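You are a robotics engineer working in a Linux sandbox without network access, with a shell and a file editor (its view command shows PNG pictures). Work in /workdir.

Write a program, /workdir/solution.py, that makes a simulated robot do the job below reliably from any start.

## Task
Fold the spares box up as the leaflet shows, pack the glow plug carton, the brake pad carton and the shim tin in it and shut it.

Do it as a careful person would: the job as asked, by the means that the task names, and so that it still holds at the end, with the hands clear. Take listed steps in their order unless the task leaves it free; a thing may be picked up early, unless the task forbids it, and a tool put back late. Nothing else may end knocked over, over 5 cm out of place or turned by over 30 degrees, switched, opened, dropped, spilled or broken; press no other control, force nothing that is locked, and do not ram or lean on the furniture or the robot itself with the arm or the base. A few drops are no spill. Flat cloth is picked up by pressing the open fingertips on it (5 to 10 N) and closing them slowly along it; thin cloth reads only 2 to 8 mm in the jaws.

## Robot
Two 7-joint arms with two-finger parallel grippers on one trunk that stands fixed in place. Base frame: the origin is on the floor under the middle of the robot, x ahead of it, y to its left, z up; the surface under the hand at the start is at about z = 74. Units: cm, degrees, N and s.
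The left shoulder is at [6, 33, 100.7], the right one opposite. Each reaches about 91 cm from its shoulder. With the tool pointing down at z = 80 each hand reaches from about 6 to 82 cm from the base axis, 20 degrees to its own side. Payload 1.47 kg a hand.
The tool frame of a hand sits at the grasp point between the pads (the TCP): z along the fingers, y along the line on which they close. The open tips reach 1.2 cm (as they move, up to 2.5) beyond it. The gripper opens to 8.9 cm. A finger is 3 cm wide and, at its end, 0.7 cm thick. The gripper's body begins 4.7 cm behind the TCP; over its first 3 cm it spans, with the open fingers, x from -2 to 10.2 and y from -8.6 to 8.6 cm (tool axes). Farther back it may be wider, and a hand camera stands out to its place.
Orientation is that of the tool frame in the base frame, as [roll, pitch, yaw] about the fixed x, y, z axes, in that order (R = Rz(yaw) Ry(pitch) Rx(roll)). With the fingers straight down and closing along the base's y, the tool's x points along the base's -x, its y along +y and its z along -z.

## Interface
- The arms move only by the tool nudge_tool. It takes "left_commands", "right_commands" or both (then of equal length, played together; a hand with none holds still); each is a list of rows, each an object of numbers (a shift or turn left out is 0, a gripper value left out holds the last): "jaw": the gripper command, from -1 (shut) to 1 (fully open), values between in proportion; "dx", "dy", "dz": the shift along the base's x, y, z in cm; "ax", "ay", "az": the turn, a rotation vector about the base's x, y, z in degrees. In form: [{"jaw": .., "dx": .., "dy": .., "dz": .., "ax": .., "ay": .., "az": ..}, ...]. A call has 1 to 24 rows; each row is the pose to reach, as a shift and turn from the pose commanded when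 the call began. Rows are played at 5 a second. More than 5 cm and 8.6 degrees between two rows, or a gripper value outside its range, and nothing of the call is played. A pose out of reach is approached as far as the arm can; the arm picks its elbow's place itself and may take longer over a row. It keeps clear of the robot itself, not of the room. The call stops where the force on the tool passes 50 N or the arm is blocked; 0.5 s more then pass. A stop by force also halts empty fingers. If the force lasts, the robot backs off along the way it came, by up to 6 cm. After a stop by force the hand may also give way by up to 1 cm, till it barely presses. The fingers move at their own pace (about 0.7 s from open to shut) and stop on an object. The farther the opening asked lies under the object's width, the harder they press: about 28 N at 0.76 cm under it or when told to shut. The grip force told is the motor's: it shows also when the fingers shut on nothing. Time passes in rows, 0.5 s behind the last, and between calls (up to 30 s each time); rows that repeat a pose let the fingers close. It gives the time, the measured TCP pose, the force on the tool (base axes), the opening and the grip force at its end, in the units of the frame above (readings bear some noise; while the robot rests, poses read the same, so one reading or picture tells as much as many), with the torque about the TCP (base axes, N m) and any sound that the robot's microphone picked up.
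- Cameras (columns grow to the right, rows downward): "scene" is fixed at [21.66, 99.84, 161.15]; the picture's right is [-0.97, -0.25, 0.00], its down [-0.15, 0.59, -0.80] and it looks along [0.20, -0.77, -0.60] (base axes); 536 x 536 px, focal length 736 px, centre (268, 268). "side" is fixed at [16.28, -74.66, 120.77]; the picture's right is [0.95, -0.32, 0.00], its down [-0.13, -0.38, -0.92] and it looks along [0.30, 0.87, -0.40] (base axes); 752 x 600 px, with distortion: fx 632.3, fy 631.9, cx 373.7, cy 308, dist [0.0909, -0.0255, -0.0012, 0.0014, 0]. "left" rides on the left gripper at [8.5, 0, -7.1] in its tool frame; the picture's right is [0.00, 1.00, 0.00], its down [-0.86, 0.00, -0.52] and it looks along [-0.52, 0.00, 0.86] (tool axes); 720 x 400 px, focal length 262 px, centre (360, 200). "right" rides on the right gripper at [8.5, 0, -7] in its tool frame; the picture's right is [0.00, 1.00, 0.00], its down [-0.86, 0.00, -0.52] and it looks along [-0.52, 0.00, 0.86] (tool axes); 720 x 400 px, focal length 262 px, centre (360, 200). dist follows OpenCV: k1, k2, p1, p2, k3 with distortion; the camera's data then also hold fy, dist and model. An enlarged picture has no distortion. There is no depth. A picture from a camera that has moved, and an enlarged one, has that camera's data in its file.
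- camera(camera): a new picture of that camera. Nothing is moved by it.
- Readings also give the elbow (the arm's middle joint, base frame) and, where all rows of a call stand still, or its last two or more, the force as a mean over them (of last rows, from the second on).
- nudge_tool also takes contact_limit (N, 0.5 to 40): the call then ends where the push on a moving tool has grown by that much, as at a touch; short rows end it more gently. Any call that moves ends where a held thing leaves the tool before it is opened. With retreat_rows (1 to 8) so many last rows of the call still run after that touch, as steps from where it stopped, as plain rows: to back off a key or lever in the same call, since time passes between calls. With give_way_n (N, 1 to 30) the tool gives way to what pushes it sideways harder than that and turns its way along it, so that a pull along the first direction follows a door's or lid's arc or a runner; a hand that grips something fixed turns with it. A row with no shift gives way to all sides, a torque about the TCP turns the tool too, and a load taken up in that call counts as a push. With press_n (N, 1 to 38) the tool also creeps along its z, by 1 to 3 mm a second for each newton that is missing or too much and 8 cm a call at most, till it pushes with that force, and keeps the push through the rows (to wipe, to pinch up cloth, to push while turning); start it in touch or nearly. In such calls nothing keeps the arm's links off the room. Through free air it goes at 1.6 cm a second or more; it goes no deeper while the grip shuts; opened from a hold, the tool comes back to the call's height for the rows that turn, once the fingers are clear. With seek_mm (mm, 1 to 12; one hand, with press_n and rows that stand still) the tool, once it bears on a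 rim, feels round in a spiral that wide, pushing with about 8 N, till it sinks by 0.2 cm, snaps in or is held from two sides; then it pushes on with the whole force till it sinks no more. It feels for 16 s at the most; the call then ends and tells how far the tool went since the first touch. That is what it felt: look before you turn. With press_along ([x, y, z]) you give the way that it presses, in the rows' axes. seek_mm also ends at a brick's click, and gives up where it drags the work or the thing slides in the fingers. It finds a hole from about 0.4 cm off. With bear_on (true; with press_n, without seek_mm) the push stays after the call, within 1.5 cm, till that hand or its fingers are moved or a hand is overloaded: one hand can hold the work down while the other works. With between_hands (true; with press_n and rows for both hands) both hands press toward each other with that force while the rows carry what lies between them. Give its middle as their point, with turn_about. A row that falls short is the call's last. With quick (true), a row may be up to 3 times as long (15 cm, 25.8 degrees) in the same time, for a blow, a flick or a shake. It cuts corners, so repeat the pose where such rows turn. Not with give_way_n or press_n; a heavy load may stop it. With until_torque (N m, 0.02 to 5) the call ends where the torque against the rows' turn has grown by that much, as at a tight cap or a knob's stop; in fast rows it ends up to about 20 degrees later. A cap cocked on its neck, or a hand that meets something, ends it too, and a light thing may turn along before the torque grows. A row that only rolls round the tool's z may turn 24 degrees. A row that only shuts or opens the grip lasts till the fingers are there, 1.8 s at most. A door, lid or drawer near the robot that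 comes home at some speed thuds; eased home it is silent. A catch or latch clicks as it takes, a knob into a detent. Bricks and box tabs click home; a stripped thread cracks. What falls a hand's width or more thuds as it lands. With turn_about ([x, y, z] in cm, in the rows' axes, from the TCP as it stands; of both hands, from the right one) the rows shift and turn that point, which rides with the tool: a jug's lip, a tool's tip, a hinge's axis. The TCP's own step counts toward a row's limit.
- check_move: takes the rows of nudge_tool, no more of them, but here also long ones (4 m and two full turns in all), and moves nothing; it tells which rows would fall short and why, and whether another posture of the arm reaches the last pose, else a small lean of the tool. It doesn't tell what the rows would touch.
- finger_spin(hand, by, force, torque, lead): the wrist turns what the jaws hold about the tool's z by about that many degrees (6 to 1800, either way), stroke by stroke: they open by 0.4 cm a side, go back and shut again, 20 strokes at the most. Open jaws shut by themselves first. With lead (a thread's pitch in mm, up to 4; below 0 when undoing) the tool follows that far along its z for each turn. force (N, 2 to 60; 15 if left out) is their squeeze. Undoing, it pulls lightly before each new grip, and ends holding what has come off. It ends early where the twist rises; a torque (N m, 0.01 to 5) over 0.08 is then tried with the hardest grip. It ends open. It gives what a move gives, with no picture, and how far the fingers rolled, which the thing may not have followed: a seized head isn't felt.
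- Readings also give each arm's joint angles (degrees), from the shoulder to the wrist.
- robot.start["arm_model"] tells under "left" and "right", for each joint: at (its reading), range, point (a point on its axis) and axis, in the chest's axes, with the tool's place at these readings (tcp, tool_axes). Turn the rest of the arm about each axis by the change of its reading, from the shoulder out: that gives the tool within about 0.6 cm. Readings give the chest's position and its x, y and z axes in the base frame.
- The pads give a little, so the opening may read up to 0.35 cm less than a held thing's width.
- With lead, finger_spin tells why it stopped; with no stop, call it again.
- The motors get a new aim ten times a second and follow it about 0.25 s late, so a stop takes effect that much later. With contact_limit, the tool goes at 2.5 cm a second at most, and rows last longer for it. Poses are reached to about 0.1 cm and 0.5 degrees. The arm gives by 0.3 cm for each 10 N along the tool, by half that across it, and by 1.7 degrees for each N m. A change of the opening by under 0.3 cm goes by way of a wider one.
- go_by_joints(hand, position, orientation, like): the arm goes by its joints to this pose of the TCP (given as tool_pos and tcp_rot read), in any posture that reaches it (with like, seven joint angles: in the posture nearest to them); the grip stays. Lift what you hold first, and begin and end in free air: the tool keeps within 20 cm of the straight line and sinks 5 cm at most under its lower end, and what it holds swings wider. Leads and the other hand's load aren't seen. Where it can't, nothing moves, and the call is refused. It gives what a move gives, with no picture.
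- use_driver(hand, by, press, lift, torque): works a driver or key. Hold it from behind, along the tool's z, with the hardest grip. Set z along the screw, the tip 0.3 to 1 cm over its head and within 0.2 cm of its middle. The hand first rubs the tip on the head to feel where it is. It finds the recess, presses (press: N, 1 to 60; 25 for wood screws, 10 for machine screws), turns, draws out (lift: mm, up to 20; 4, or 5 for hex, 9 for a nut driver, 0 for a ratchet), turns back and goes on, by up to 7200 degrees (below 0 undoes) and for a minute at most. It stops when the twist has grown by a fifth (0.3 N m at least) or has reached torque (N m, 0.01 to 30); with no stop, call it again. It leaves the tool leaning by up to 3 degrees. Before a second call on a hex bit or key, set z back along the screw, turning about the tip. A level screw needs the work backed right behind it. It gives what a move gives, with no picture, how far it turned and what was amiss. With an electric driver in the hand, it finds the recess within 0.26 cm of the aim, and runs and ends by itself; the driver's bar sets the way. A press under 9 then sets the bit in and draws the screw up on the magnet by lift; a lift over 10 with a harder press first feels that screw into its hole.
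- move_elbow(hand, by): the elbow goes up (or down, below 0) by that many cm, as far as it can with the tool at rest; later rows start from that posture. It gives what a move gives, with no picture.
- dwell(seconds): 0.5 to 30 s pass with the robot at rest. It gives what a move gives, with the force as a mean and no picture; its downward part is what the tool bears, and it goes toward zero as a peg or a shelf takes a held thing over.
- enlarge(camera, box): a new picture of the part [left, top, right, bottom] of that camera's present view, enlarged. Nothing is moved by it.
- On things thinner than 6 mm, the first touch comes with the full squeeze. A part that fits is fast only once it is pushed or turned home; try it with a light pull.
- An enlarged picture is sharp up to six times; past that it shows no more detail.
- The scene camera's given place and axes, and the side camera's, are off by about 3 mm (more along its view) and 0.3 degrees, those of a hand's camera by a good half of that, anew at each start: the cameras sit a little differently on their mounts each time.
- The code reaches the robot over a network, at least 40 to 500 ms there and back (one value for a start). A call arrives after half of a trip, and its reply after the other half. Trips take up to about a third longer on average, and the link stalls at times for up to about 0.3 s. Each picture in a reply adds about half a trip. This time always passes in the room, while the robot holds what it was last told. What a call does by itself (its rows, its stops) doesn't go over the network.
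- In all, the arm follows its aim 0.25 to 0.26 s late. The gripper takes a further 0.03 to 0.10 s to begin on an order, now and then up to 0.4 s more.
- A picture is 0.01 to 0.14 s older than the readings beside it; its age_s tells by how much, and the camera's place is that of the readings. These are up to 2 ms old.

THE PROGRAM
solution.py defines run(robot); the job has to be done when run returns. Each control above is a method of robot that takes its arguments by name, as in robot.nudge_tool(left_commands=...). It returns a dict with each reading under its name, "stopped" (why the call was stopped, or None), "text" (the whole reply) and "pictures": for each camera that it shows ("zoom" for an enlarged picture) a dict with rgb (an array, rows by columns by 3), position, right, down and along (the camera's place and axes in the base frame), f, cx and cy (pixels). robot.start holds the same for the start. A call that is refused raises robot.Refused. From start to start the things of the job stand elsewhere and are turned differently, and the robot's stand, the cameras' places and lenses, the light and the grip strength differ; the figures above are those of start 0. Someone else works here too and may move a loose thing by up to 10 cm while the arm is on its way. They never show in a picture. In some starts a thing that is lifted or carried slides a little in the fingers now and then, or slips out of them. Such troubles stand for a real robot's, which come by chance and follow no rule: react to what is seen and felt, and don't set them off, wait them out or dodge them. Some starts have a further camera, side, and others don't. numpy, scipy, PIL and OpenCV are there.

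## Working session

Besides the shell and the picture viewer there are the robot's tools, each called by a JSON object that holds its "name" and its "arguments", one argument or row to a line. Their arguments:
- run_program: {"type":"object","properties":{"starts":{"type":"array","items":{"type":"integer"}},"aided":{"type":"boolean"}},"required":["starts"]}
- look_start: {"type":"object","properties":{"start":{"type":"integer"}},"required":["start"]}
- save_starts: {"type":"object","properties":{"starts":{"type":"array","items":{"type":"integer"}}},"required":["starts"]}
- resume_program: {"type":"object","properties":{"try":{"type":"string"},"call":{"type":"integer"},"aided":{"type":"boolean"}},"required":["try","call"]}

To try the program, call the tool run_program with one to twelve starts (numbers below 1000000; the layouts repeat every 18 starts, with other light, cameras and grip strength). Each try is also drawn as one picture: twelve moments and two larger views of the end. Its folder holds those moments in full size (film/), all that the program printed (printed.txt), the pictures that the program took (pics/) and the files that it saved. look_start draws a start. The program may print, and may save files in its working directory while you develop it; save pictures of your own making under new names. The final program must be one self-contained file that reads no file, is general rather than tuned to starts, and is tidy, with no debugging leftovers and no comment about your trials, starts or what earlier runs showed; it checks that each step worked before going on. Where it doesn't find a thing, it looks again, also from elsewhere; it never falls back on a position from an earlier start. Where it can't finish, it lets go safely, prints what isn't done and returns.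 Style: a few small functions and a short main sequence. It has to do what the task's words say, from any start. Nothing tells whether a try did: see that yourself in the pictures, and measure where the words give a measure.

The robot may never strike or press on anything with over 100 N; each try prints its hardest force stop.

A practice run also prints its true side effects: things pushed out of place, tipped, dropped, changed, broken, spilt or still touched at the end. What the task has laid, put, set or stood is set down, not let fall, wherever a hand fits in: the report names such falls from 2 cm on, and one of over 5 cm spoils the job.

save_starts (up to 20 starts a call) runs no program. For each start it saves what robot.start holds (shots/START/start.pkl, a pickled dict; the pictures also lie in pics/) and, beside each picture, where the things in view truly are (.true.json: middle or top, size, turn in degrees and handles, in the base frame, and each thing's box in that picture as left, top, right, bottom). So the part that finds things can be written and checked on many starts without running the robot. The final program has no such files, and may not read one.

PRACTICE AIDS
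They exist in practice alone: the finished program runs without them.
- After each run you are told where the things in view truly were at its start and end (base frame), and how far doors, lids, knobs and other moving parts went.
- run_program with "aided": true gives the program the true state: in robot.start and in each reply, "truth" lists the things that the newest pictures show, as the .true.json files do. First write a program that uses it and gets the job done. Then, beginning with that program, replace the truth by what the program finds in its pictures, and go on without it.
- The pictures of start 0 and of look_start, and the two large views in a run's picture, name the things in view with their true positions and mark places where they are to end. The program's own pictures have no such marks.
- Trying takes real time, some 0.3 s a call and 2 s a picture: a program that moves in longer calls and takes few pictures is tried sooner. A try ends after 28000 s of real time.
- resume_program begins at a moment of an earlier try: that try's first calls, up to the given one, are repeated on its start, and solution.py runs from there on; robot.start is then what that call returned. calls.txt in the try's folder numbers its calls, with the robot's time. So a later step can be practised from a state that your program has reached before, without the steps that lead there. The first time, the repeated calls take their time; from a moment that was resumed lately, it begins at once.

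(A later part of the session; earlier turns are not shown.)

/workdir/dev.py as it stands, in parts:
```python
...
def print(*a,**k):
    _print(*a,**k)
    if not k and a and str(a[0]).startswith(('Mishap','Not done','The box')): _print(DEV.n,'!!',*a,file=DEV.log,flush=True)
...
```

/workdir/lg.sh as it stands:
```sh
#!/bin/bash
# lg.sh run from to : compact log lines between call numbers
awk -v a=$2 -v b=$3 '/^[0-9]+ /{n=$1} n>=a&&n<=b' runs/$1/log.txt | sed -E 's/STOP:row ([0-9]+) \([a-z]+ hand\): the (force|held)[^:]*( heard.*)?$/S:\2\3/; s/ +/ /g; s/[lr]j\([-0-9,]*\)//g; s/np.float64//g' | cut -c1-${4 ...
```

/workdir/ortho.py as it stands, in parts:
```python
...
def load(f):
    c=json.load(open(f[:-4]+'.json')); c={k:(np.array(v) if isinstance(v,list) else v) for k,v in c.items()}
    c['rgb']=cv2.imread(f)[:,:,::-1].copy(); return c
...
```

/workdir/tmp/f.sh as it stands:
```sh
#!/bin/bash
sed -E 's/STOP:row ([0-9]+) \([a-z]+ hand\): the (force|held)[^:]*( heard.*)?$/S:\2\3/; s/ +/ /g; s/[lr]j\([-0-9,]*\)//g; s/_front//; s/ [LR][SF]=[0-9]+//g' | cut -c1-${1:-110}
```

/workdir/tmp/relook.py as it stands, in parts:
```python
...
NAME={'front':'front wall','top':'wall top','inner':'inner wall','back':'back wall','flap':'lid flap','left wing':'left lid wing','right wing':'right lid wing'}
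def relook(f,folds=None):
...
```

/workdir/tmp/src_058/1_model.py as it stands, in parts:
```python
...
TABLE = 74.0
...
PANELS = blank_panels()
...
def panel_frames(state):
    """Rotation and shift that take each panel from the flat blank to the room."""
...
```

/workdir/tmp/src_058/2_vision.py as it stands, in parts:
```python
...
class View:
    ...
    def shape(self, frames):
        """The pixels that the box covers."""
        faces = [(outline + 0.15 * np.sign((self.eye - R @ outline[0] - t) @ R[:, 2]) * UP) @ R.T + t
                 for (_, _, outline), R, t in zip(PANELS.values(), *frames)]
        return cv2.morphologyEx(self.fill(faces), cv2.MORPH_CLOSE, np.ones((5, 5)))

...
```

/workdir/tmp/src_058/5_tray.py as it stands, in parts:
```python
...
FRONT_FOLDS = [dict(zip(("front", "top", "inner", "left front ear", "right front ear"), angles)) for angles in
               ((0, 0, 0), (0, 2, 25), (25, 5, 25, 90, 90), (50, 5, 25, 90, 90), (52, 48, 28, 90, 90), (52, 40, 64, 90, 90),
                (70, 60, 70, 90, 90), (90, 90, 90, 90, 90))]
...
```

View /workdir/runs/059_start0/film.png

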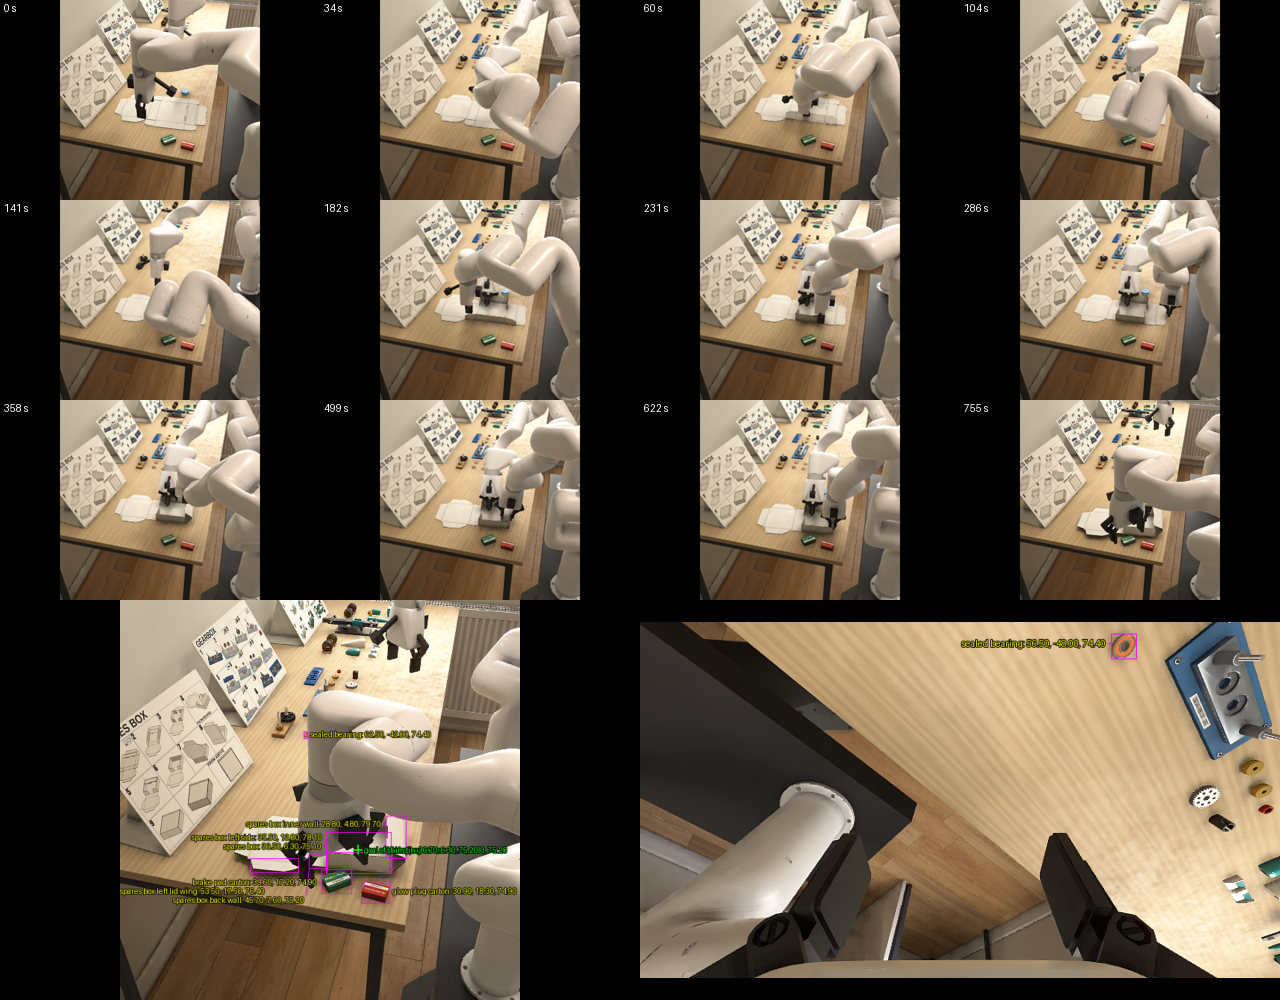

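```bash
cd /workdir && grep -n "box(" runs/059_start0/log.txt | sed -n 1,60p | tmp/f.sh 130 | grep -E "^[0-9]+:(19[0-9]|2[0-9][0-9]|3[0-9][0-9])"
```

```text
190:192 lock l(-6.8,3.7,1.5)w3.36 FW=87 WT=50 IW=97 box(41.1, -3.0, 6.0, 0) 
191:193 lock l(-6.7,3.3,9.6) WT=47 box(40.8, -2.7, 4.0, 21) 
192:194 lock l(-7.9,9.7,15.4)w8.83 FW=52 WT=37 IW=72 box(41.2, -2.4, 7.0, 0) 
214:217 release r(3.0,-3.3,2.6) IW=119 box(40.8, -2.6, 7.0, 0) 
220:223 lock l(-7.0,4.3,1.4)w3.35 FW=87 WT=51 IW=96 box(40.1, -2.6, 9.0, 0) 
221:224 lock l(-6.9,4.1,9.2) WT=48 IW=95 box(39.7, -2.7, 7.0, 11) 
222:225 lock l(-8.3,9.5,15.6)w8.85 FW=52 WT=39 IW=72 box(40.3, 0.0, 6.0, 0) 
244:248 release r(3.0,-3.0,2.9) box(40.1, 0.0, 7.0, 0) 
250:254 lock l(-6.9,4.2,1.4)w3.33 FW=87 WT=51 IW=97 box(39.4, 0.1, 8.0, 0) 
251:255 lock l(-7.0,4.3,9.2) WT=48 IW=96 box(38.8, 0.4, 6.0, 13) 
252:256 lock l(-8.2,9.5,15.6)w8.88 FW=52 WT=38 IW=72 box(38.8, 1.2, 7.0, 0) 
280:285 lock l(-6.9,4.0,1.5)w3.31 FW=87 WT=51 IW=97 box(37.9, 1.2, 8.0, 0) 
281:286 lock l(-6.9,3.9,9.7) WT=48 IW=95 box(37.4, 1.7, 7.0, 18) 
282:287 lock l(-8.2,9.5,15.6)w8.86 FW=52 WT=39 IW=72 box(37.9, 3.3, 7.0, 0) 
310:316 lock l(-6.9,3.9,1.3)w3.29 FW=87 WT=51 IW=97 box(37.0, 3.3, 8.0, 0) 
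311:317 lock l(-6.7,3.8,9.5) FW=84 WT=45 IW=91 BW=2 LID=2 box(36.8, 3.9, 10.0, 14) 
312:318 lock l(-8.4,9.7,15.5)w8.88 FW=52 WT=39 IW=72 BW=0 box(37.6, 4.8, 9.0, 0) 
334:341 release l(-7.0,4.0,1.3)F(-0,-1,2) r(2.9,-2.9,2.7) IW=118 box(37.4, 4.8, 9.0, 0) 
340:347 lock l(-7.0,4.1,1.3)w3.33 FW=87 WT=51 IW=97 box(36.6, 4.8, 10.0, 0) 
341:348 lock l(-7.1,4.2,9.4) WT=49 IW=95 box(35.9, 5.1, 8.0, 14) 
342:349 lock l(-7.6,9.4,15.3)w8.88 FW=52 WT=39 IW=72 box(36.4, 6.1, 8.0, 7) 
363:369 hold_down r(1.0,-2.6,1.4)F(-4,-5,17) BW=2 box(36.5, 6.3, 8.0, 7) 
```

```bash
cd /workdir && cat tmp/relook.py; cat tmp/showlook.py; nproc; ls runs/059_start*/look*.pkl | wc -l;  ls runs/053_start*/look*.pkl | wc -l
```

```text
import glob,sys,pickle
exec(''.join(open(f).read() for f in sorted(glob.glob('src/*.py'))))
NAME={'front':'front wall','top':'wall top','inner':'inner wall','back':'back wall','flap':'lid flap','left wing':'left lid wing','right wing':'right lid wing'}
def relook(f,folds=None):
    d=pickle.load(open(f,'rb')); b=Box(None); b.state=dict(d['before']); b.fix=d['fix']; b.grey=d['grey']
    pics={c:(p,sp) for c,p,sp in d['pics']}
    b.view=lambda c:View(pics[c][0],b.fix[c],b.grey[c],pics[c][1])
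    folds=folds(d) if folds else d['folds']
    try: b.look(tuple(pics),*folds); ok=True
    except Failed: ok=False
    T=d['truth']; t=T['spares box']; S=b.state
    err=(S['x']-t['centre'][0],S['y']-t['centre'][1],S['turn']-t['yaw']-90)
    ang={k:(S[k],T.get('spares box '+NAME.get(k,k),{}).get('now',np.nan)) for c in folds for k in c[0]}
    return ok,err,ang,b
if __name__=='__main__':
    for f in sys.argv[1:]:
        d=pickle.load(open(f,'rb'))
        if not d['folds'] or 'front' not in d['folds'][0][0]: continue
        ok,err,ang,b=relook(f,lambda d:[FRONT_FOLDS if 'front' in c[0] else c for c in d['folds']])
        print(f[5:-4],ok,np.round(err,2),' '.join(f'{k[:1]}{k[-4:]}={a:.0f}/{t:.0f}' for k,(a,t) in ang.items() if abs(a-t)>25 or k=='front'))
import glob,sys,pickle
exec(''.join(open(f).read() for f in sorted(glob.glob('src/*.py'))))
rows=[]
for f in sys.argv[1:]:
    d=pickle.load(open(f,'rb')); ims=[]
    for c,p,sp in d['pics'][:2]:
        v=View(p,d['fix'][c],d['grey'][c],sp); im=p['rgb'].copy()
        if 'after' in d:
            fr=panel_frames(d['after']); w,px,n=v.rim(fr); m=find_edges(v,fr,0.25)
            for k,q in zip(w,px): cv2.circle(im,tuple(np.round(q).astype(int)),2,(0,200,0) if k in m[0] else (255,0,0) if k in m[3] else (0,0,255),-1)
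        cv2.putText(im,f[-22:]+c,(4,14),0,0.5,(255,255,0),1); ims.append(im)
    while len(ims)<2: ims.append(ims[0]*0)
    rows.append(np.concatenate(ims,1))
cv2.imwrite('tmp/a.png',np.concatenate(rows)[...,::-1])
2
391
207
```

```bash
cd /workdir && cat > tmp/evalfolds.py <<'EOF'
import glob,sys,pickle,collections
exec(open('tmp/relook.py').read().split("if __name__")[0])
def mk(weight):
    def search_folds(views,state,choices):
        def score(trial):
            frames=panel_frames(trial)
            return sum(weight(v,state)*(v.card*v.shape(frames)).sum() for v in views)
        return max(({**state,**c} for c in choices),key=score)
    return search_folds
V={'all':mk(lambda v,s:1),'high':mk(lambda v,s:v.eye[2]>TABLE+20),'area':mk(lambda v,s:((v.eye[2]-TABLE)/v.f)**2),'lin':mk(lambda v,s:((v.eye[2]-TABLE)/v.f))}
files=[f for f in sorted(glob.glob('runs/05[39]_start*/look*.pkl'))]
bad=collections.Counter(); tot=collections.Counter()
for f in files:
    d=pickle.load(open(f,'rb'))
    if not d['folds'] or not any(p[1]['position'][2]<94 for p in d['pics']): continue
    if d['truth']['spares box']['tilt']>2: continue
    keys=[k for c in d['folds'] for k in c[0]]
    kind='front' if 'front' in keys else 'ears' if any('ear' in k for k in keys) else 'side' if any('side' in k for k in keys) else 'lid'
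    T=d['truth']
    for k in PANELS:
        t=T.get('spares box '+NAME.get(k,k))
        if t and k not in keys and 'now' in t: d['before'][k]=t['now']
    pickle.dump(d,open('/tmp/x.pkl','wb'))
    tot[kind]+=1; line=''
    for name,fn in V.items():
        search_folds=fn
        ok,err,ang,b=relook('/tmp/x.pkl',lambda d:[FRONT_FOLDS if 'front' in c[0] else c for c in d['folds']])
        wrong={k:(round(a),round(t)) for k,(a,t) in ang.items() if abs(a-t)>(22 if k not in('top','inner') else 40 if ang['front'][1]>25 else 15)}
        if wrong or not ok: bad[kind,name]+=1; line+=f' {name}:{wrong if ok else "FAIL"}'
    if line: print(f[5:-4],kind,line[:230],flush=True)
print(tot,bad)
EOF
time python3 tmp/evalfolds.py 2>&1 | tail -70 | cut -c1-210
```

```text
053_start10/look07 ears  high:{'right back ear': (12, 88), 'right front ear': (9, 89)}
053_start10/look10 ears  high:{'left back ear': (55, 89), 'left front ear': (68, 90)}
Traceback (most recent call last):
  File "/workdir/tmp/evalfolds.py", line 28, in <module>
    wrong={k:(round(a),round(t)) for k,(a,t) in ang.items() if abs(a-t)>(22 if k not in('top','inner') else 40 if ang['front'][1]>25 else 15)}
                                                                                                                  ~~~^^^^^^^^^
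KeyError: 'front'
real	0m5.834s
user	0m5.301s
sys	0m0.488s
```

```bash
cd /workdir && sed -i "s/40 if ang\['front'\]\[1\]>25/40 if T['spares box front wall']['now']>25/; s/kind='front' if 'front' in keys/kind='front' if 'inner' in keys/" tmp/evalfolds.py && time python3 tmp/evalfolds.py > tmp/ef.txt 2>&1; grep -vE "ears  high:\{[^}]*\}$" tmp/ef.txt | tail -50 | cut -c1-230
```

```text
053_start10/look19 front  all:{'inner': (27, 69)} high:{'inner': (27, 69)} area:{'inner': (27, 69)} lin:{'inner': (27, 69)}
053_start3/look12 front  all:{'top': (53, 10)} high:{'top': (53, 10)} area:{'top': (53, 10)} lin:{'top': (53, 10)}
053_start3/look14 front  all:{'top': (53, 10)} high:{'top': (53, 10)} area:{'top': (53, 10)} lin:{'top': (53, 10)}
053_start4/look12 front  all:{'front': (98, 52), 'top': (90, 38)}
053_start4/look14 front  all:{'inner': (29, 72)} high:{'inner': (29, 72)} area:{'inner': (29, 72)} lin:{'inner': (29, 72)}
053_start4/look19 front  all:{'inner': (31, 72)} high:{'inner': (31, 72)} area:{'inner': (31, 72)} lin:{'inner': (31, 72)}
053_start4/look20 front  all:{'top': (56, 14)} high:{'top': (56, 14)} area:{'top': (56, 14)} lin:{'top': (56, 14)}
053_start6/look21 lid  all:FAIL high:FAIL area:FAIL lin:FAIL
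059_start11/look18 front  all:{'inner': (20, 4)} high:{'inner': (20, 4)} area:{'inner': (20, 4)} lin:{'inner': (20, 4)}
Counter({'ears': 81, 'side': 48, 'front': 47, 'lid': 2}) Counter({('ears', 'high'): 74, ('front', 'all'): 8, ('front', 'high'): 7, ('front', 'area'): 7, ('front', 'lin'): 7, ('lid', 'all'): 1, ('lid', 'high'): 1, ('lid', 'area'): 
real	3m8.063s
user	3m0.566s
sys	0m6.072s
```

```bash
cd /workdir && ./lg.sh 059_start1 216 228 150; echo; ./lg.sh 059_start10 304 346 150 | grep -v "^ "; echo; ./lg.sh 059_start11 251 302 150
```

```text
216 lock_front r(-8.2,-9.6,15.4)w8.84 
218 LOOK19 err(-0.11,-0.19,0.4) FW=88/89 WT=86/87 IW=90/92 agree [0.77, 0.82] 0.3s
== raise_back [] call 218 t=537.8
219 raise_back l(-6.9,3.2,8.0)w3.06 r(15.8,-17.5,7.8)w0.00 
221 LOOK20 err(-0.16,0.05,0.0) agree [0.98, 0.99] 0.2s
222 pinch_front_wall l(-6.7,3.2,1.9) 
223 pinch_front_wall l(-6.7,3.2,1.9)w0.95 
224 raise_back l(-6.7,3.2,8.4)w1.06 WT=85 box(42.1, 15.2, -31.0, 8) 
225 raise_back r(16.0,-8.9,3.6) box(42.1, 15.1, -31.0, 6) 
226 raise_back l(-6.5,3.2,3.9)F(0,-2,1)w0.98 WT=88 box(42.7, 14.8, -30.0, 0) S:force
226 !! Mishap: stopped in row 7 (left hand): the force on the tool passed its limit at 50 N (the readings are from after the stop); the commanded pose
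227 let_go r(15.9,-15.0,8.8) 
228 let_go l(-6.5,3.2,3.9)w2.16 WT=86 

304 pack l(3.9,10.6,26.2) r(0.9,-9.8,26.5)w8.86 
306 LOOK27 err(-0.18,-0.13,-0.4) BW=45/46 LID=20/19 agree [0.97, 0.98] 0.5s
== bring_round [] call 306 t=662.9
307 bring_round l(-7.0,-0.1,7.1)w2.97 r(-37.3,-19.0,26.8) 
308 pinch_front_wall l(-7.0,-0.1,2.3) 
309 pinch_front_wall l(-7.0,-0.2,2.3)w0.93 IW=90 box(56.0, -4.1, 33.0, 0) 
310 bring_round l(-6.8,-0.3,2.3)F(1,1,2)w0.93 BW=46 box(50.2, -7.9, 0.0, 0) 
311 bring_round l(-6.9,-0.2,2.2)w2.98 WT=89 
312 bring_round l(-7.0,-0.1,7.2) 
313 bring_round l(4.2,10.4,26.6)w8.86 r(3.8,-10.6,26.6) 
315 LOOK28 err(-0.10,-0.01,-0.3) BW=44/46 LID=19/18 agree [0.97, 0.97] 0.4s
== crease_wings [] call 315 t=683.0
316 crease_wings l(15.7,13.2,20.6)w5.04 r(16.0,-13.5,20.2)w5.04 FAR73 left hand out of reach, approached as far as the arm can: row 5 (row 5: the arm 
316 !! Mishap: a place is out of reach
317 let_go r(16.1,-13.5,20.3) FAR72 right hand out of reach, approached as far as the arm can: row 1 (row 1: the arm is stretched; short by 1.1 cm and
318 let_go l(15.8,13.7,21.3) FAR72 
319 rest [[-65, 34, 93, 102, -34, 81, -56], [-14, 71, 55, 23, -11, 113, -66]]
320 rest [[-65, 34, 93, 102, -34, 82, -56], [-65, 34, 93, 102, -34, 82, -56]]
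321 attempt l(4.1,10.5,26.5)w8.85 r(4.0,-10.5,26.5)w8.90 
323 LOOK29 err(-0.12,-0.03,-0.2) BW=44/46 LID=20/18 LW=1/2 RW=-0/-0 FL=-1/-0 agree [0.96, 0.95] 0.5s
== crease_wings [] call 323 t=697.3
324 crease_wings l(16.3,13.4,15.6)w4.98 r(16.3,-13.3,15.4)w5.06 FAR72 
325 crease_wings l(15.0,11.5,12.9) r(15.7,-12.0,13.8) FAR71 right hand out of reach, approached as far as the arm can: row 2 (row 2: joint 4 at its en
325 !! Mishap: a place is out of reach
326 let_go l(16.6,14.6,16.9) FAR72 
327 let_go r(16.8,-14.0,16.2) FAR72 right hand out of reach, approached as far as the arm can: row 3 (row 3: the arm is stretched; short by 1.1 cm and
328 rest l(16.7,14.6,17.0) FAR72 left hand out of reach, approached as far as the arm can: row 1 (row 1: the arm is stretched; short by 3.3 cm and 0.0
329 rest [[-65, 33, 93, 102, -34, 82, -56], [-17, 71, 50, 30, -7, 107, -70]]
330 rest r(16.7,-14.0,17.9) FAR72 right hand out of reach, approached as far as the arm can: row 1 (row 1: the arm is stretched; short by 0.6 cm and 0
331 rest [[-65, 33, 93, 102, -34, 82, -56], [-65, 33, 93, 102, -34, 81, -56]]
332 attempt l(4.0,10.6,26.5)w8.88 r(4.0,-10.5,26.5)w8.90 
334 LOOK30 err(-0.10,-0.01,-0.2) BW=43/46 LID=21/18 LW=2/2 RW=1/-0 FL=-0/-0 agree [0.96, 0.97] 0.5s
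== crease_wings [] call 334 t=714.2
335 crease_wings l(16.2,13.3,15.5)w4.95 r(16.3,-13.4,15.5)w4.95 FAR72 
336 crease_wings l(13.7,9.2,10.3) r(13.8,-9.2,10.3) FAR71 
337 crease_wings l(13.7,9.2,10.4)w0.26 r(13.9,-9.3,10.3)w0.29 FAR69 
338 crease_wings l(11.9,7.6,11.2)F(0,3,-0)w0.28 r(13.9,-9.4,10.3)F(1,-2,1)w0.29 LW=76 RW=2 box(50.1, -8.2, 1.0, 0) FAR69 
339 crease_wings l(12.2,8.4,11.0)F(1,3,1)w0.28 r(13.8,-9.3,10.3)F(-0,-3,0)w0.29 LW=54 
340 crease_wings r(11.9,-7.7,11.2)w0.32 RW=78 box(50.0, -8.0, 1.0, 0) 
341 crease_wings r(12.2,-8.4,11.1)w0.29 RW=56 
342 crease_wings l(12.2,8.3,11.0)w2.02 r(12.2,-8.3,11.0)w2.00 LW=49 RW=50 
343 crease_wings l(11.8,10.7,17.7) r(11.7,-10.6,17.5) 
344 shut l(4.1,10.4,26.4)w8.86 r(4.0,-10.5,26.5)w8.86 
346 LOOK31 err(-0.12,0.04,0.1) BW=44/46 LID=20/18 LW=50/49 RW=50/50 FL=1/-0 agree [0.97, 0.99] 0.6s
== lower_lid [] call 346 t=746.5

251 LOOK24 err(-0.04,-0.04,-0.4) BW=45/46 LID=19/18 agree [0.99, 0.99] 0.5s
 spares glow err(0.01,-0.04,0) brak err(0.10,0.08,0) shim err(0.03,-0.20,25)
== bring_round [] call 251 t=543.0
== crease_wings [] call 251 t=543.0
252 crease_wings l(16.7,13.5,15.3)w5.02 r(16.1,-12.9,15.7)w5.01 
253 crease_wings l(13.9,9.4,10.4) r(13.7,-8.8,10.4) 
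254 crease_wings l(13.9,9.4,10.4)w0.32 r(13.7,-8.8,10.5)w0.32 BW=45 RW=-1 box(36.2, 11.7, -6.0, 0) 
255 crease_wings l(12.0,7.7,11.2)F(0,0,2)w0.32 BW=43 LID=21 LW=78 
256 crease_wings l(12.2,8.5,11.0)F(-0,-0,2)w0.29 LW=56 
257 crease_wings r(11.7,-7.4,11.5)F(-1,-3,-1)w0.34 LW=59 RW=73 box(35.9, 12.1, -8.0, 2) 
258 crease_wings l(12.2,8.5,11.0)F(0,3,2)w0.29 r(12.1,-8.1,11.3)F(-0,-2,-2)w0.28 RW=53 box(36.0, 11.9, -7.0, 2) 
259 crease_wings l(12.2,8.4,10.9)w1.99 r(12.1,-8.1,11.3)w2.02 BW=46 LID=19 LW=50 RW=49 box(36.1, 12.0, -6.0, 0) 
260 crease_wings l(11.8,10.5,17.5) r(11.6,-10.2,18.1) 
261 shut l(4.1,10.4,26.3)w8.87 r(3.9,-10.1,26.5)w8.83 
263 LOOK25 err(-0.09,0.01,-0.6) BW=44/46 LID=20/19 LW=50/50 RW=49/49 FL=1/-0 agree [0.98, 0.98] 0.8s
== lower_lid [] call 263 t=575.6
264 lower_lid l(12.2,16.8,13.6)w3.05 r(12.0,-16.4,14.1)w3.01 
265 lower_lid l(18.4,7.6,10.0) r(18.3,-7.0,10.5) 
266 lower_lid l(4.7,7.4,12.5) r(4.6,-7.1,12.7) BW=78 LID=28 box(34.3, 12.4, -8.0, 0) 
267 lower_lid l(3.0,7.4,11.5) r(2.7,-7.1,11.7) BW=85 LID=31 
270 lower_lid l(-1.0,6.1,7.9)F(-1,9,-0)w3.17 r(-1.0,-5.7,8.2)F(1,-8,2) LB=92 BW=91 LID=58 LW=112 RW=91 box(32.2, 13.1, -8.0, 0) 
271 lower_lid l(-1.3,6.8,7.5) r(-1.5,-6.4,7.9) LID=60 LW=87 RW=87 box(31.8, 12.9, -8.0, 0) 
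272 lower_lid l(0.4,9.8,11.2) r(0.2,-9.6,11.5) 
273 shut l(4.2,10.5,26.3)w8.90 r(4.1,-10.3,26.7)w8.89 
274 shut l(4.2,10.5,26.3) r(4.1,-10.2,26.6) 
276 LOOK26 err(-0.03,-0.13,-0.3) BW=89/91 LID=61/60 LW=90/87 RW=90/87 FL=4/-0 agree [1.0, 1.0] 0.6s
== crease_flap ['right', (29.738358175999466)] call 276 t=604.3
277 backed l(10.6,0.7,9.0)w0.00 r(-11.2,0.5,12.3)w0.00 
278 backed l(8.9,0.5,1.9) 
279 crease_flap r(-8.2,0.5,12.4) 
280 crease_flap l(9.2,0.5,1.9)F(5,-0,-2) r(-7.2,0.5,7.1)F(-5,-1,1) LB=90 LID=69 FL=68 box(32.3, 12.7, -8.0, 0) 
281 crease_flap l(9.2,0.6,1.9)F(5,1,-1) r(-7.0,0.5,6.7)F(-6,1,2) FL=79 
282 crease_flap r(-12.5,0.3,9.7) LID=71 FL=38 box(32.1, 12.7, -8.0, 0) 
283 backed l(10.3,0.5,8.7) 
284 shut l(4.1,10.6,26.1)w8.88 r(3.9,-9.9,26.6)w8.89 
286 LOOK27 err(-0.11,-0.07,0.3) BW=87/91 LID=74/71 LW=90/87 RW=90/87 FL=37/38 agree [1.0, 1.0] 0.7s
== tuck_flap ['right', (18.698021121571756)] call 286 t=624.6
287 backed l(10.8,0.5,8.9)w0.00 r(-7.3,0.5,11.7)w4.74 
288 backed l(8.9,0.6,2.1) 
289 tuck_flap l(9.1,0.7,2.1)F(3,-0,0) r(-4.3,0.4,8.1)F(-4,1,2) LID=74 FL=73 box(32.5, 12.6, -8.0, 0) 
290 tuck_flap l(9.2,0.7,2.1)F(3,1,-0) r(-5.2,0.4,7.1)F(-3,-0,1)w2.78 FL=75 
291 tuck_flap l(9.1,0.6,2.1)F(4,1,0) r(-5.2,0.4,5.2)F(-1,-0,2) RB=91 WT=89 LID=85 FL=42 
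292 tuck_flap r(-5.1,0.4,10.0) box(32.3, 12.6, -8.0, 0) 
293 backed l(10.3,0.8,8.8) 
294 shut l(4.2,10.4,26.4)w8.90 r(3.9,-9.9,26.5)w8.91 
296 LOOK28 err(-0.10,-0.03,0.4) BW=87/90 LID=88/85 LW=90/87 RW=90/87 FL=42/41 agree [0.99, 1.0] 0.6s
== press_lid ['right'] call 296 t=645.1
297 press_lid l(4.3,17.0,18.2) r(-5.7,0.5,7.3)w0.04 
298 press_lid r(-5.6,0.4,5.0)F(2,-0,3) LID=88 FL=8 S:force
299 press_lid r(-5.8,0.6,8.5) FL=20 
300 shut l(4.3,10.4,26.3) r(4.2,-10.6,26.4)w8.87 
302 LOOK29 err(-0.13,0.01,0.8) BW=85/90 LID=91/88 LW=90/87 RW=91/87 FL=22/21 agree [1.0, 1.0] 0.6s
302 !! Mishap: a wing or the flap is outside
```

```bash
cd /workdir && for s in 1 2 3 5 7 10 16; do echo "## $s"; awk '/^== crease_flap/{p=1} /^== press_lid/{p=0} p' runs/059_start$s/log.txt | grep -vE " shut |backed l\(10|backed r\(10|backed l\(9\.[7-9]|backed r\(9\.[7-9]" | tmp/f.sh 150 | sed -E 's/agree.*//; s/crease_flap/cf/; s/tuck_flap/tf/; s/ [LR]B=[0-9]+//g; s/ call.*//'; done
```

```text
## 1
== cf ['right', np.float64(30.69248624034038)]
330 backed l(8.9,0.8,2.1) 
331 cf l(8.9,0.9,2.1)F(3,-0,0) r(-8.4,0.2,12.6)F(-3,-1,1) box(39.2, 15.8, -3.0, 0) 
332 cf l(8.9,0.9,2.1)F(3,-0,-0) r(-7.1,0.1,7.4)F(-3,-0,0) FL=88 
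333 cf r(-6.5,0.1,6.9)F(-3,1,1) BW=89 FL=98 
334 cf r(-12.5,0.1,9.8) FL=50 box(39.0, 15.7, -2.0, 0) 
338 LOOK30 err(-0.18,-0.10,-0.4) BW=86/89 LID=61/59 LW=90/86 RW=90/86 FL=51/50 
== tf ['right', np.float64(32.21559631558456)]
340 backed l(8.9,0.9,2.2) 
341 tf l(8.9,0.9,2.2)F(3,0,-1) r(-3.5,0.1,11.0)F(-2,-0,-1) FL=87 
342 tf r(-4.5,0.1,9.9)F(-3,-0,0)w2.61 FL=90 
343 tf l(9.2,1.0,2.2)F(9,1,-5) r(-4.7,0.4,7.0)F(-1,-9,31)w2.91 BW=85 LID=79 FL=84 box(39.1, 15.9, -2.0, 0) 
344 tf l(9.0,1.0,2.2)F(5,2,-2) r(-4.4,0.4,7.0)F(7,-5,33)w3.31 WT=86 IW=93 box(38.9, 15.9, -3.0, 0) 
345 tf r(-5.4,0.0,8.1) FL=51 box(38.2, 15.6, -2.0, 0) S:held
346 tf r(-4.9,-0.3,9.8) 
350 LOOK31 err(-0.13,-0.14,0.1) BW=83/85 LID=81/79 LW=90/87 RW=90/87 FL=52/51 
== tf ['right', np.float64(15.652596226492676)]
352 backed l(8.6,0.7,2.1) box(37.7, 15.6, -2.0, 0) 
353 tf l(8.7,0.7,2.2)F(3,1,0) r(-4.6,0.1,7.3)F(-3,-0,0) FL=86 
354 tf r(-5.3,0.1,6.2)w2.77 BW=88 FL=93 
355 tf r(-5.2,0.1,6.4) box(37.9, 15.5, -2.0, 0) S:held
356 tf r(-5.2,0.0,5.3)F(-0,-0,2) LID=87 FL=91 
357 tf r(-5.2,0.2,10.0) 
361 LOOK32 err(-0.22,-0.07,0.3) BW=84/88 LID=90/87 LW=90/87 RW=90/87 FL=64/91 
## 2
== cf ['left', np.float64(33.93369521076418)]
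380 backed l(-10.9,0.1,13.3)w0.00 r(10.2,-0.7,8.8)w0.01 
381 backed r(8.4,-0.8,2.0) box(39.9, -3.6, 2.0, 0) 
382 cf l(-7.9,0.1,13.3) 
383 cf l(-7.2,-0.0,8.2)F(-4,-1,3) r(8.6,-0.9,2.0)F(4,-0,-2) LID=62 FL=80 box(40.2, -3.6, 1.0, 0) 
384 cf l(-6.7,0.0,7.7)F(-3,0,1) r(8.6,-0.9,2.0)F(5,-0,-1) FL=99 
385 cf l(-12.7,0.2,10.7) FL=49 box(40.0, -3.5, 1.0, 0) 
386 backed r(9.6,-1.1,8.8) 
389 LOOK35 err(-0.17,0.04,-0.4) BW=87/91 LID=66/63 LW=90/86 RW=90/86 FL=50/49 
== tf ['left', np.float64(26.864284613646618)]
390 backed l(-7.2,0.1,13.6)w4.67 r(10.3,-0.7,9.0)w0.00 
391 backed r(8.6,-0.8,1.9) box(39.8, -3.4, 1.0, 0) 
392 tf l(-4.2,0.0,9.8)F(-2,-0,2) FL=87 
393 tf l(-4.9,0.0,8.8)F(-1,0,2)w2.75 LID=64 FL=90 
394 tf l(-5.4,0.1,5.1)F(1,0,2) LID=84 FL=94 
395 tf l(-5.4,0.2,9.9) 
396 backed r(9.6,-0.9,8.7) 
399 LOOK36 err(-0.16,0.14,0.4) BW=86/91 LID=94/85 LW=90/87 RW=90/87 FL=54/94 
## 3
== cf ['left', np.float64(32.46325271026234)]
304 backed l(-10.9,0.1,12.9)w0.01 r(10.5,-0.7,9.2)w0.00 
305 backed r(8.6,-0.8,2.1) 
306 cf l(-7.9,0.1,13.0) box(40.8, -7.5, -1.0, 0) 
307 cf l(-7.1,0.1,7.7)F(-5,0,3) r(8.9,-0.8,2.1)F(5,-1,-2) LID=66 FL=76 box(41.2, -7.5, -2.0, 0) 
308 cf l(-6.6,0.1,7.3)F(-4,1,2) r(8.9,-0.8,2.1)F(5,-1,-1) FL=93 
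309 cf l(-12.4,0.2,10.2) FL=46 box(41.0, -7.4, -2.0, 0) 
313 LOOK29 err(-0.14,-0.12,-0.1) BW=88/91 LID=69/66 LW=90/86 RW=90/86 FL=47/46 
== tf ['left', np.float64(23.73583326295575)]
314 backed l(-7.1,0.2,12.7)w4.72 r(10.2,-0.6,8.7)w0.00 
315 backed r(8.6,-0.7,2.1) box(40.8, -7.4, -2.0, 0) 
316 tf l(-4.2,0.0,9.2)F(-3,1,1) r(8.7,-0.7,2.1)F(3,0,-1) FL=85 box(41.0, -7.4, -2.0, 0) 
317 tf l(-4.9,0.1,8.1)F(-3,-1,3)w2.72 r(8.7,-0.7,2.1)F(3,-0,-0) LID=68 FL=91 
318 tf l(-5.2,0.1,5.2)F(1,-0,3) LID=84 FL=95 box(40.8, -7.4, -3.0, 0) 
319 tf l(-5.3,0.2,9.9) 
323 LOOK30 err(-0.04,-0.00,0.5) BW=87/91 LID=86/84 LW=90/87 RW=90/87 FL=68/95 
## 5
== cf ['left', np.float64(31.370699970416062)]
321 backed l(-11.1,0.0,12.6)w0.00 r(10.6,-0.7,9.2)w0.01 
322 backed r(8.7,-0.7,2.2) 
323 cf l(-8.0,0.1,12.7) box(34.0, -2.3, 4.0, 0) 
324 cf l(-7.3,0.1,7.4)F(-4,-0,2) r(8.9,-0.8,2.2)F(4,-0,-1) BW=89 LID=66 FL=77 box(34.3, -2.3, 4.0, 0) 
325 cf l(-6.7,0.1,6.9)F(-4,2,2) r(8.9,-0.8,2.2)F(5,-1,-1) FL=96 
326 cf l(-12.5,0.1,9.9) FL=47 box(34.1, -2.2, 4.0, 0) 
330 LOOK31 err(-0.17,-0.02,-0.1) BW=87/90 LID=70/66 LW=90/86 RW=90/86 FL=48/47 
== tf ['left', np.float64(23.481318116074135)]
331 backed l(-7.2,0.2,12.6)w4.74 r(10.5,-0.7,9.0)w0.02 
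332 backed r(8.7,-0.7,2.2) 
333 tf l(-4.1,0.1,9.0)F(-3,1,1) FL=88 
334 tf l(-4.8,0.1,7.9)F(-3,0,2)w2.71 r(8.8,-0.7,2.2)F(3,-1,-0) LID=68 FL=92 
335 tf l(-5.2,0.1,5.0) LID=86 
336 tf l(-5.2,0.2,9.9) 
340 LOOK32 err(-0.14,0.11,-0.3) BW=86/90 LID=92/86 LW=90/87 RW=90/87 FL=58/93 
## 7
== cf ['left', np.float64(32.49326577750731)]
346 backed l(-10.9,0.1,12.9)w0.00 r(10.5,-0.6,9.1)w0.00 
347 backed r(8.6,-0.6,2.3) 
348 cf l(-7.9,-0.0,12.9) box(40.0, -6.7, 2.0, 0) 
349 cf l(-7.2,0.0,7.7)F(-5,1,2) r(8.8,-0.7,2.3)F(4,-0,0) BW=89 LID=65 FL=78 
350 cf l(-6.7,-0.0,7.3)F(-4,-0,1) r(8.8,-0.7,2.3)F(3,-1,-1) FL=96 
351 cf l(-12.4,0.1,10.2) FL=47 
355 LOOK32 err(-0.10,-0.06,0.7) BW=87/90 LID=68/65 LW=90/86 RW=90/86 FL=48/47 
== tf ['left', np.float64(25.18268761594993)]
356 backed l(-7.0,-0.0,13.0)w4.67 r(10.7,-0.6,9.0)w0.00 
357 backed r(8.7,-0.6,2.3) 
358 tf l(-4.0,0.0,9.5)F(-3,-0,1) r(8.8,-0.7,2.3)F(3,-0,0) FL=87 
359 tf l(-4.8,0.0,8.4)F(-2,-1,2)w2.64 BW=91 FL=90 
360 tf l(-5.3,0.1,5.0)F(-0,1,2) LID=86 FL=94 box(39.8, -6.7, 1.0, 0) 
361 tf l(-5.3,0.1,9.9) 
365 LOOK33 err(-0.07,-0.01,0.1) BW=87/91 LID=91/86 LW=90/87 RW=90/87 FL=58/94 
## 10
== cf ['left', np.float64(31.324256752643784)]
360 backed l(-11.0,-0.1,12.7)w0.00 r(10.6,-0.6,8.8)w0.01 
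361 backed r(8.7,-0.6,2.2) 
362 cf l(-8.4,-0.3,12.8)F(-6,1,3) r(8.9,-0.7,2.3)F(5,-0,-2) box(47.0, -8.5, 0.0, 0) 
363 cf l(-7.1,-0.1,7.5)F(-3,-1,0) r(8.8,-0.7,2.3)F(3,0,-1) FL=90 
364 cf l(-6.6,-0.2,7.0)F(-2,1,0) FL=100 box(46.8, -8.4, 0.0, 0) 
365 cf l(-12.5,-0.0,10.0) FL=50 
369 LOOK33 err(-0.23,-0.08,0.3) BW=86/90 LID=61/58 LW=90/86 RW=90/87 FL=50/50 
== tf ['left', np.float64(32.911545448949504)]
370 backed l(-6.2,-0.2,15.0)w4.71 r(10.5,-0.7,9.0)w0.00 
371 backed r(8.7,-0.7,2.2) box(46.5, -8.3, -1.0, 0) 
372 tf l(-3.4,-0.1,11.2)F(-3,1,1) r(8.8,-0.7,2.2)F(3,-0,0) FL=89 
373 tf l(-4.3,-0.2,10.0)F(-2,0,2)w2.64 r(8.7,-0.7,2.2)F(3,-0,1) FL=94 
374 tf l(-5.2,-0.2,5.3)F(0,0,4) LID=83 
375 tf l(-5.3,-0.1,5.0)F(1,0,2) LID=86 
376 tf l(-5.2,-0.1,10.0) 
380 LOOK34 err(-0.22,-0.04,-0.2) BW=86/90 LID=93/86 LW=90/87 RW=90/87 FL=57/93 
## 16
== cf ['left', np.float64(33.28170151175663)]
269 backed l(-11.0,0.1,13.1)w0.01 r(10.8,-0.3,9.0)w0.00 
270 backed r(8.9,-0.5,2.2) 
271 cf l(-7.9,0.0,13.2) 
272 cf l(-7.1,-0.0,8.0)F(-3,0,1) r(9.1,-0.5,2.2)F(4,-0,-1) LID=64 FL=73 
273 cf l(-6.8,-0.1,7.6)F(-3,1,2) r(9.1,-0.5,2.2)F(4,-0,-1) FL=85 box(40.1, -6.0, 2.0, 0) 
274 cf l(-12.5,0.1,10.3) FL=41 box(39.9, -5.9, 2.0, 0) 
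278 LOOK24 err(-0.08,0.01,0.3) BW=87/91 LID=67/65 LW=90/86 RW=90/87 FL=42/41 
== tf ['left', np.float64(25.316698560214647)]
279 backed l(-7.3,0.2,13.2)w4.63 r(10.7,-0.3,9.0)w0.00 
280 backed r(8.9,-0.4,2.1) 
281 tf l(-4.2,-0.0,9.5)F(-4,0,2) r(8.9,-0.4,2.1)F(3,-0,-0) LID=66 FL=78 box(40.2, -5.9, 2.0, 0) 
282 tf l(-5.0,0.0,8.4)F(-3,0,1)w2.68 r(9.0,-0.4,2.1)F(3,-0,-0) LID=67 FL=81 
283 tf l(-4.4,-0.2,6.8)F(4,6,35)w3.28 r(9.0,-0.5,2.1)F(5,-1,-1) WT=92 IW=87 BW=85 LID=80 FL=85 box(39.9, -6.1, 2.0, 0) 
284 tf l(-5.3,0.2,8.2) FL=49 box(39.1, -6.0, 2.0, 0) S:held
285 tf l(-5.3,0.0,9.8) 
289 LOOK25 err(0.08,0.06,-0.1) BW=83/85 LID=81/80 LW=90/87 RW=91/87 FL=49/49 
== tf ['left', np.float64(15.91191260657456)]
290 backed l(-7.6,0.0,10.7)w4.64 r(10.7,-0.3,8.9)w0.01 
291 backed r(8.8,-0.4,2.2) 
292 tf l(-4.4,-0.1,7.3)F(-3,1,0) FL=81 
293 tf l(-5.1,-0.1,6.4)F(1,1,4)w2.78 FL=88 
294 tf l(-5.2,-0.1,5.4) LID=86 FL=90 
295 tf l(-5.4,-0.1,5.1) LID=89 
296 tf l(-5.3,-0.0,10.1) 
300 LOOK26 err(-0.00,0.07,-0.1) BW=83/87 LID=91/89 LW=90/87 RW=90/87 FL=63/89 
```

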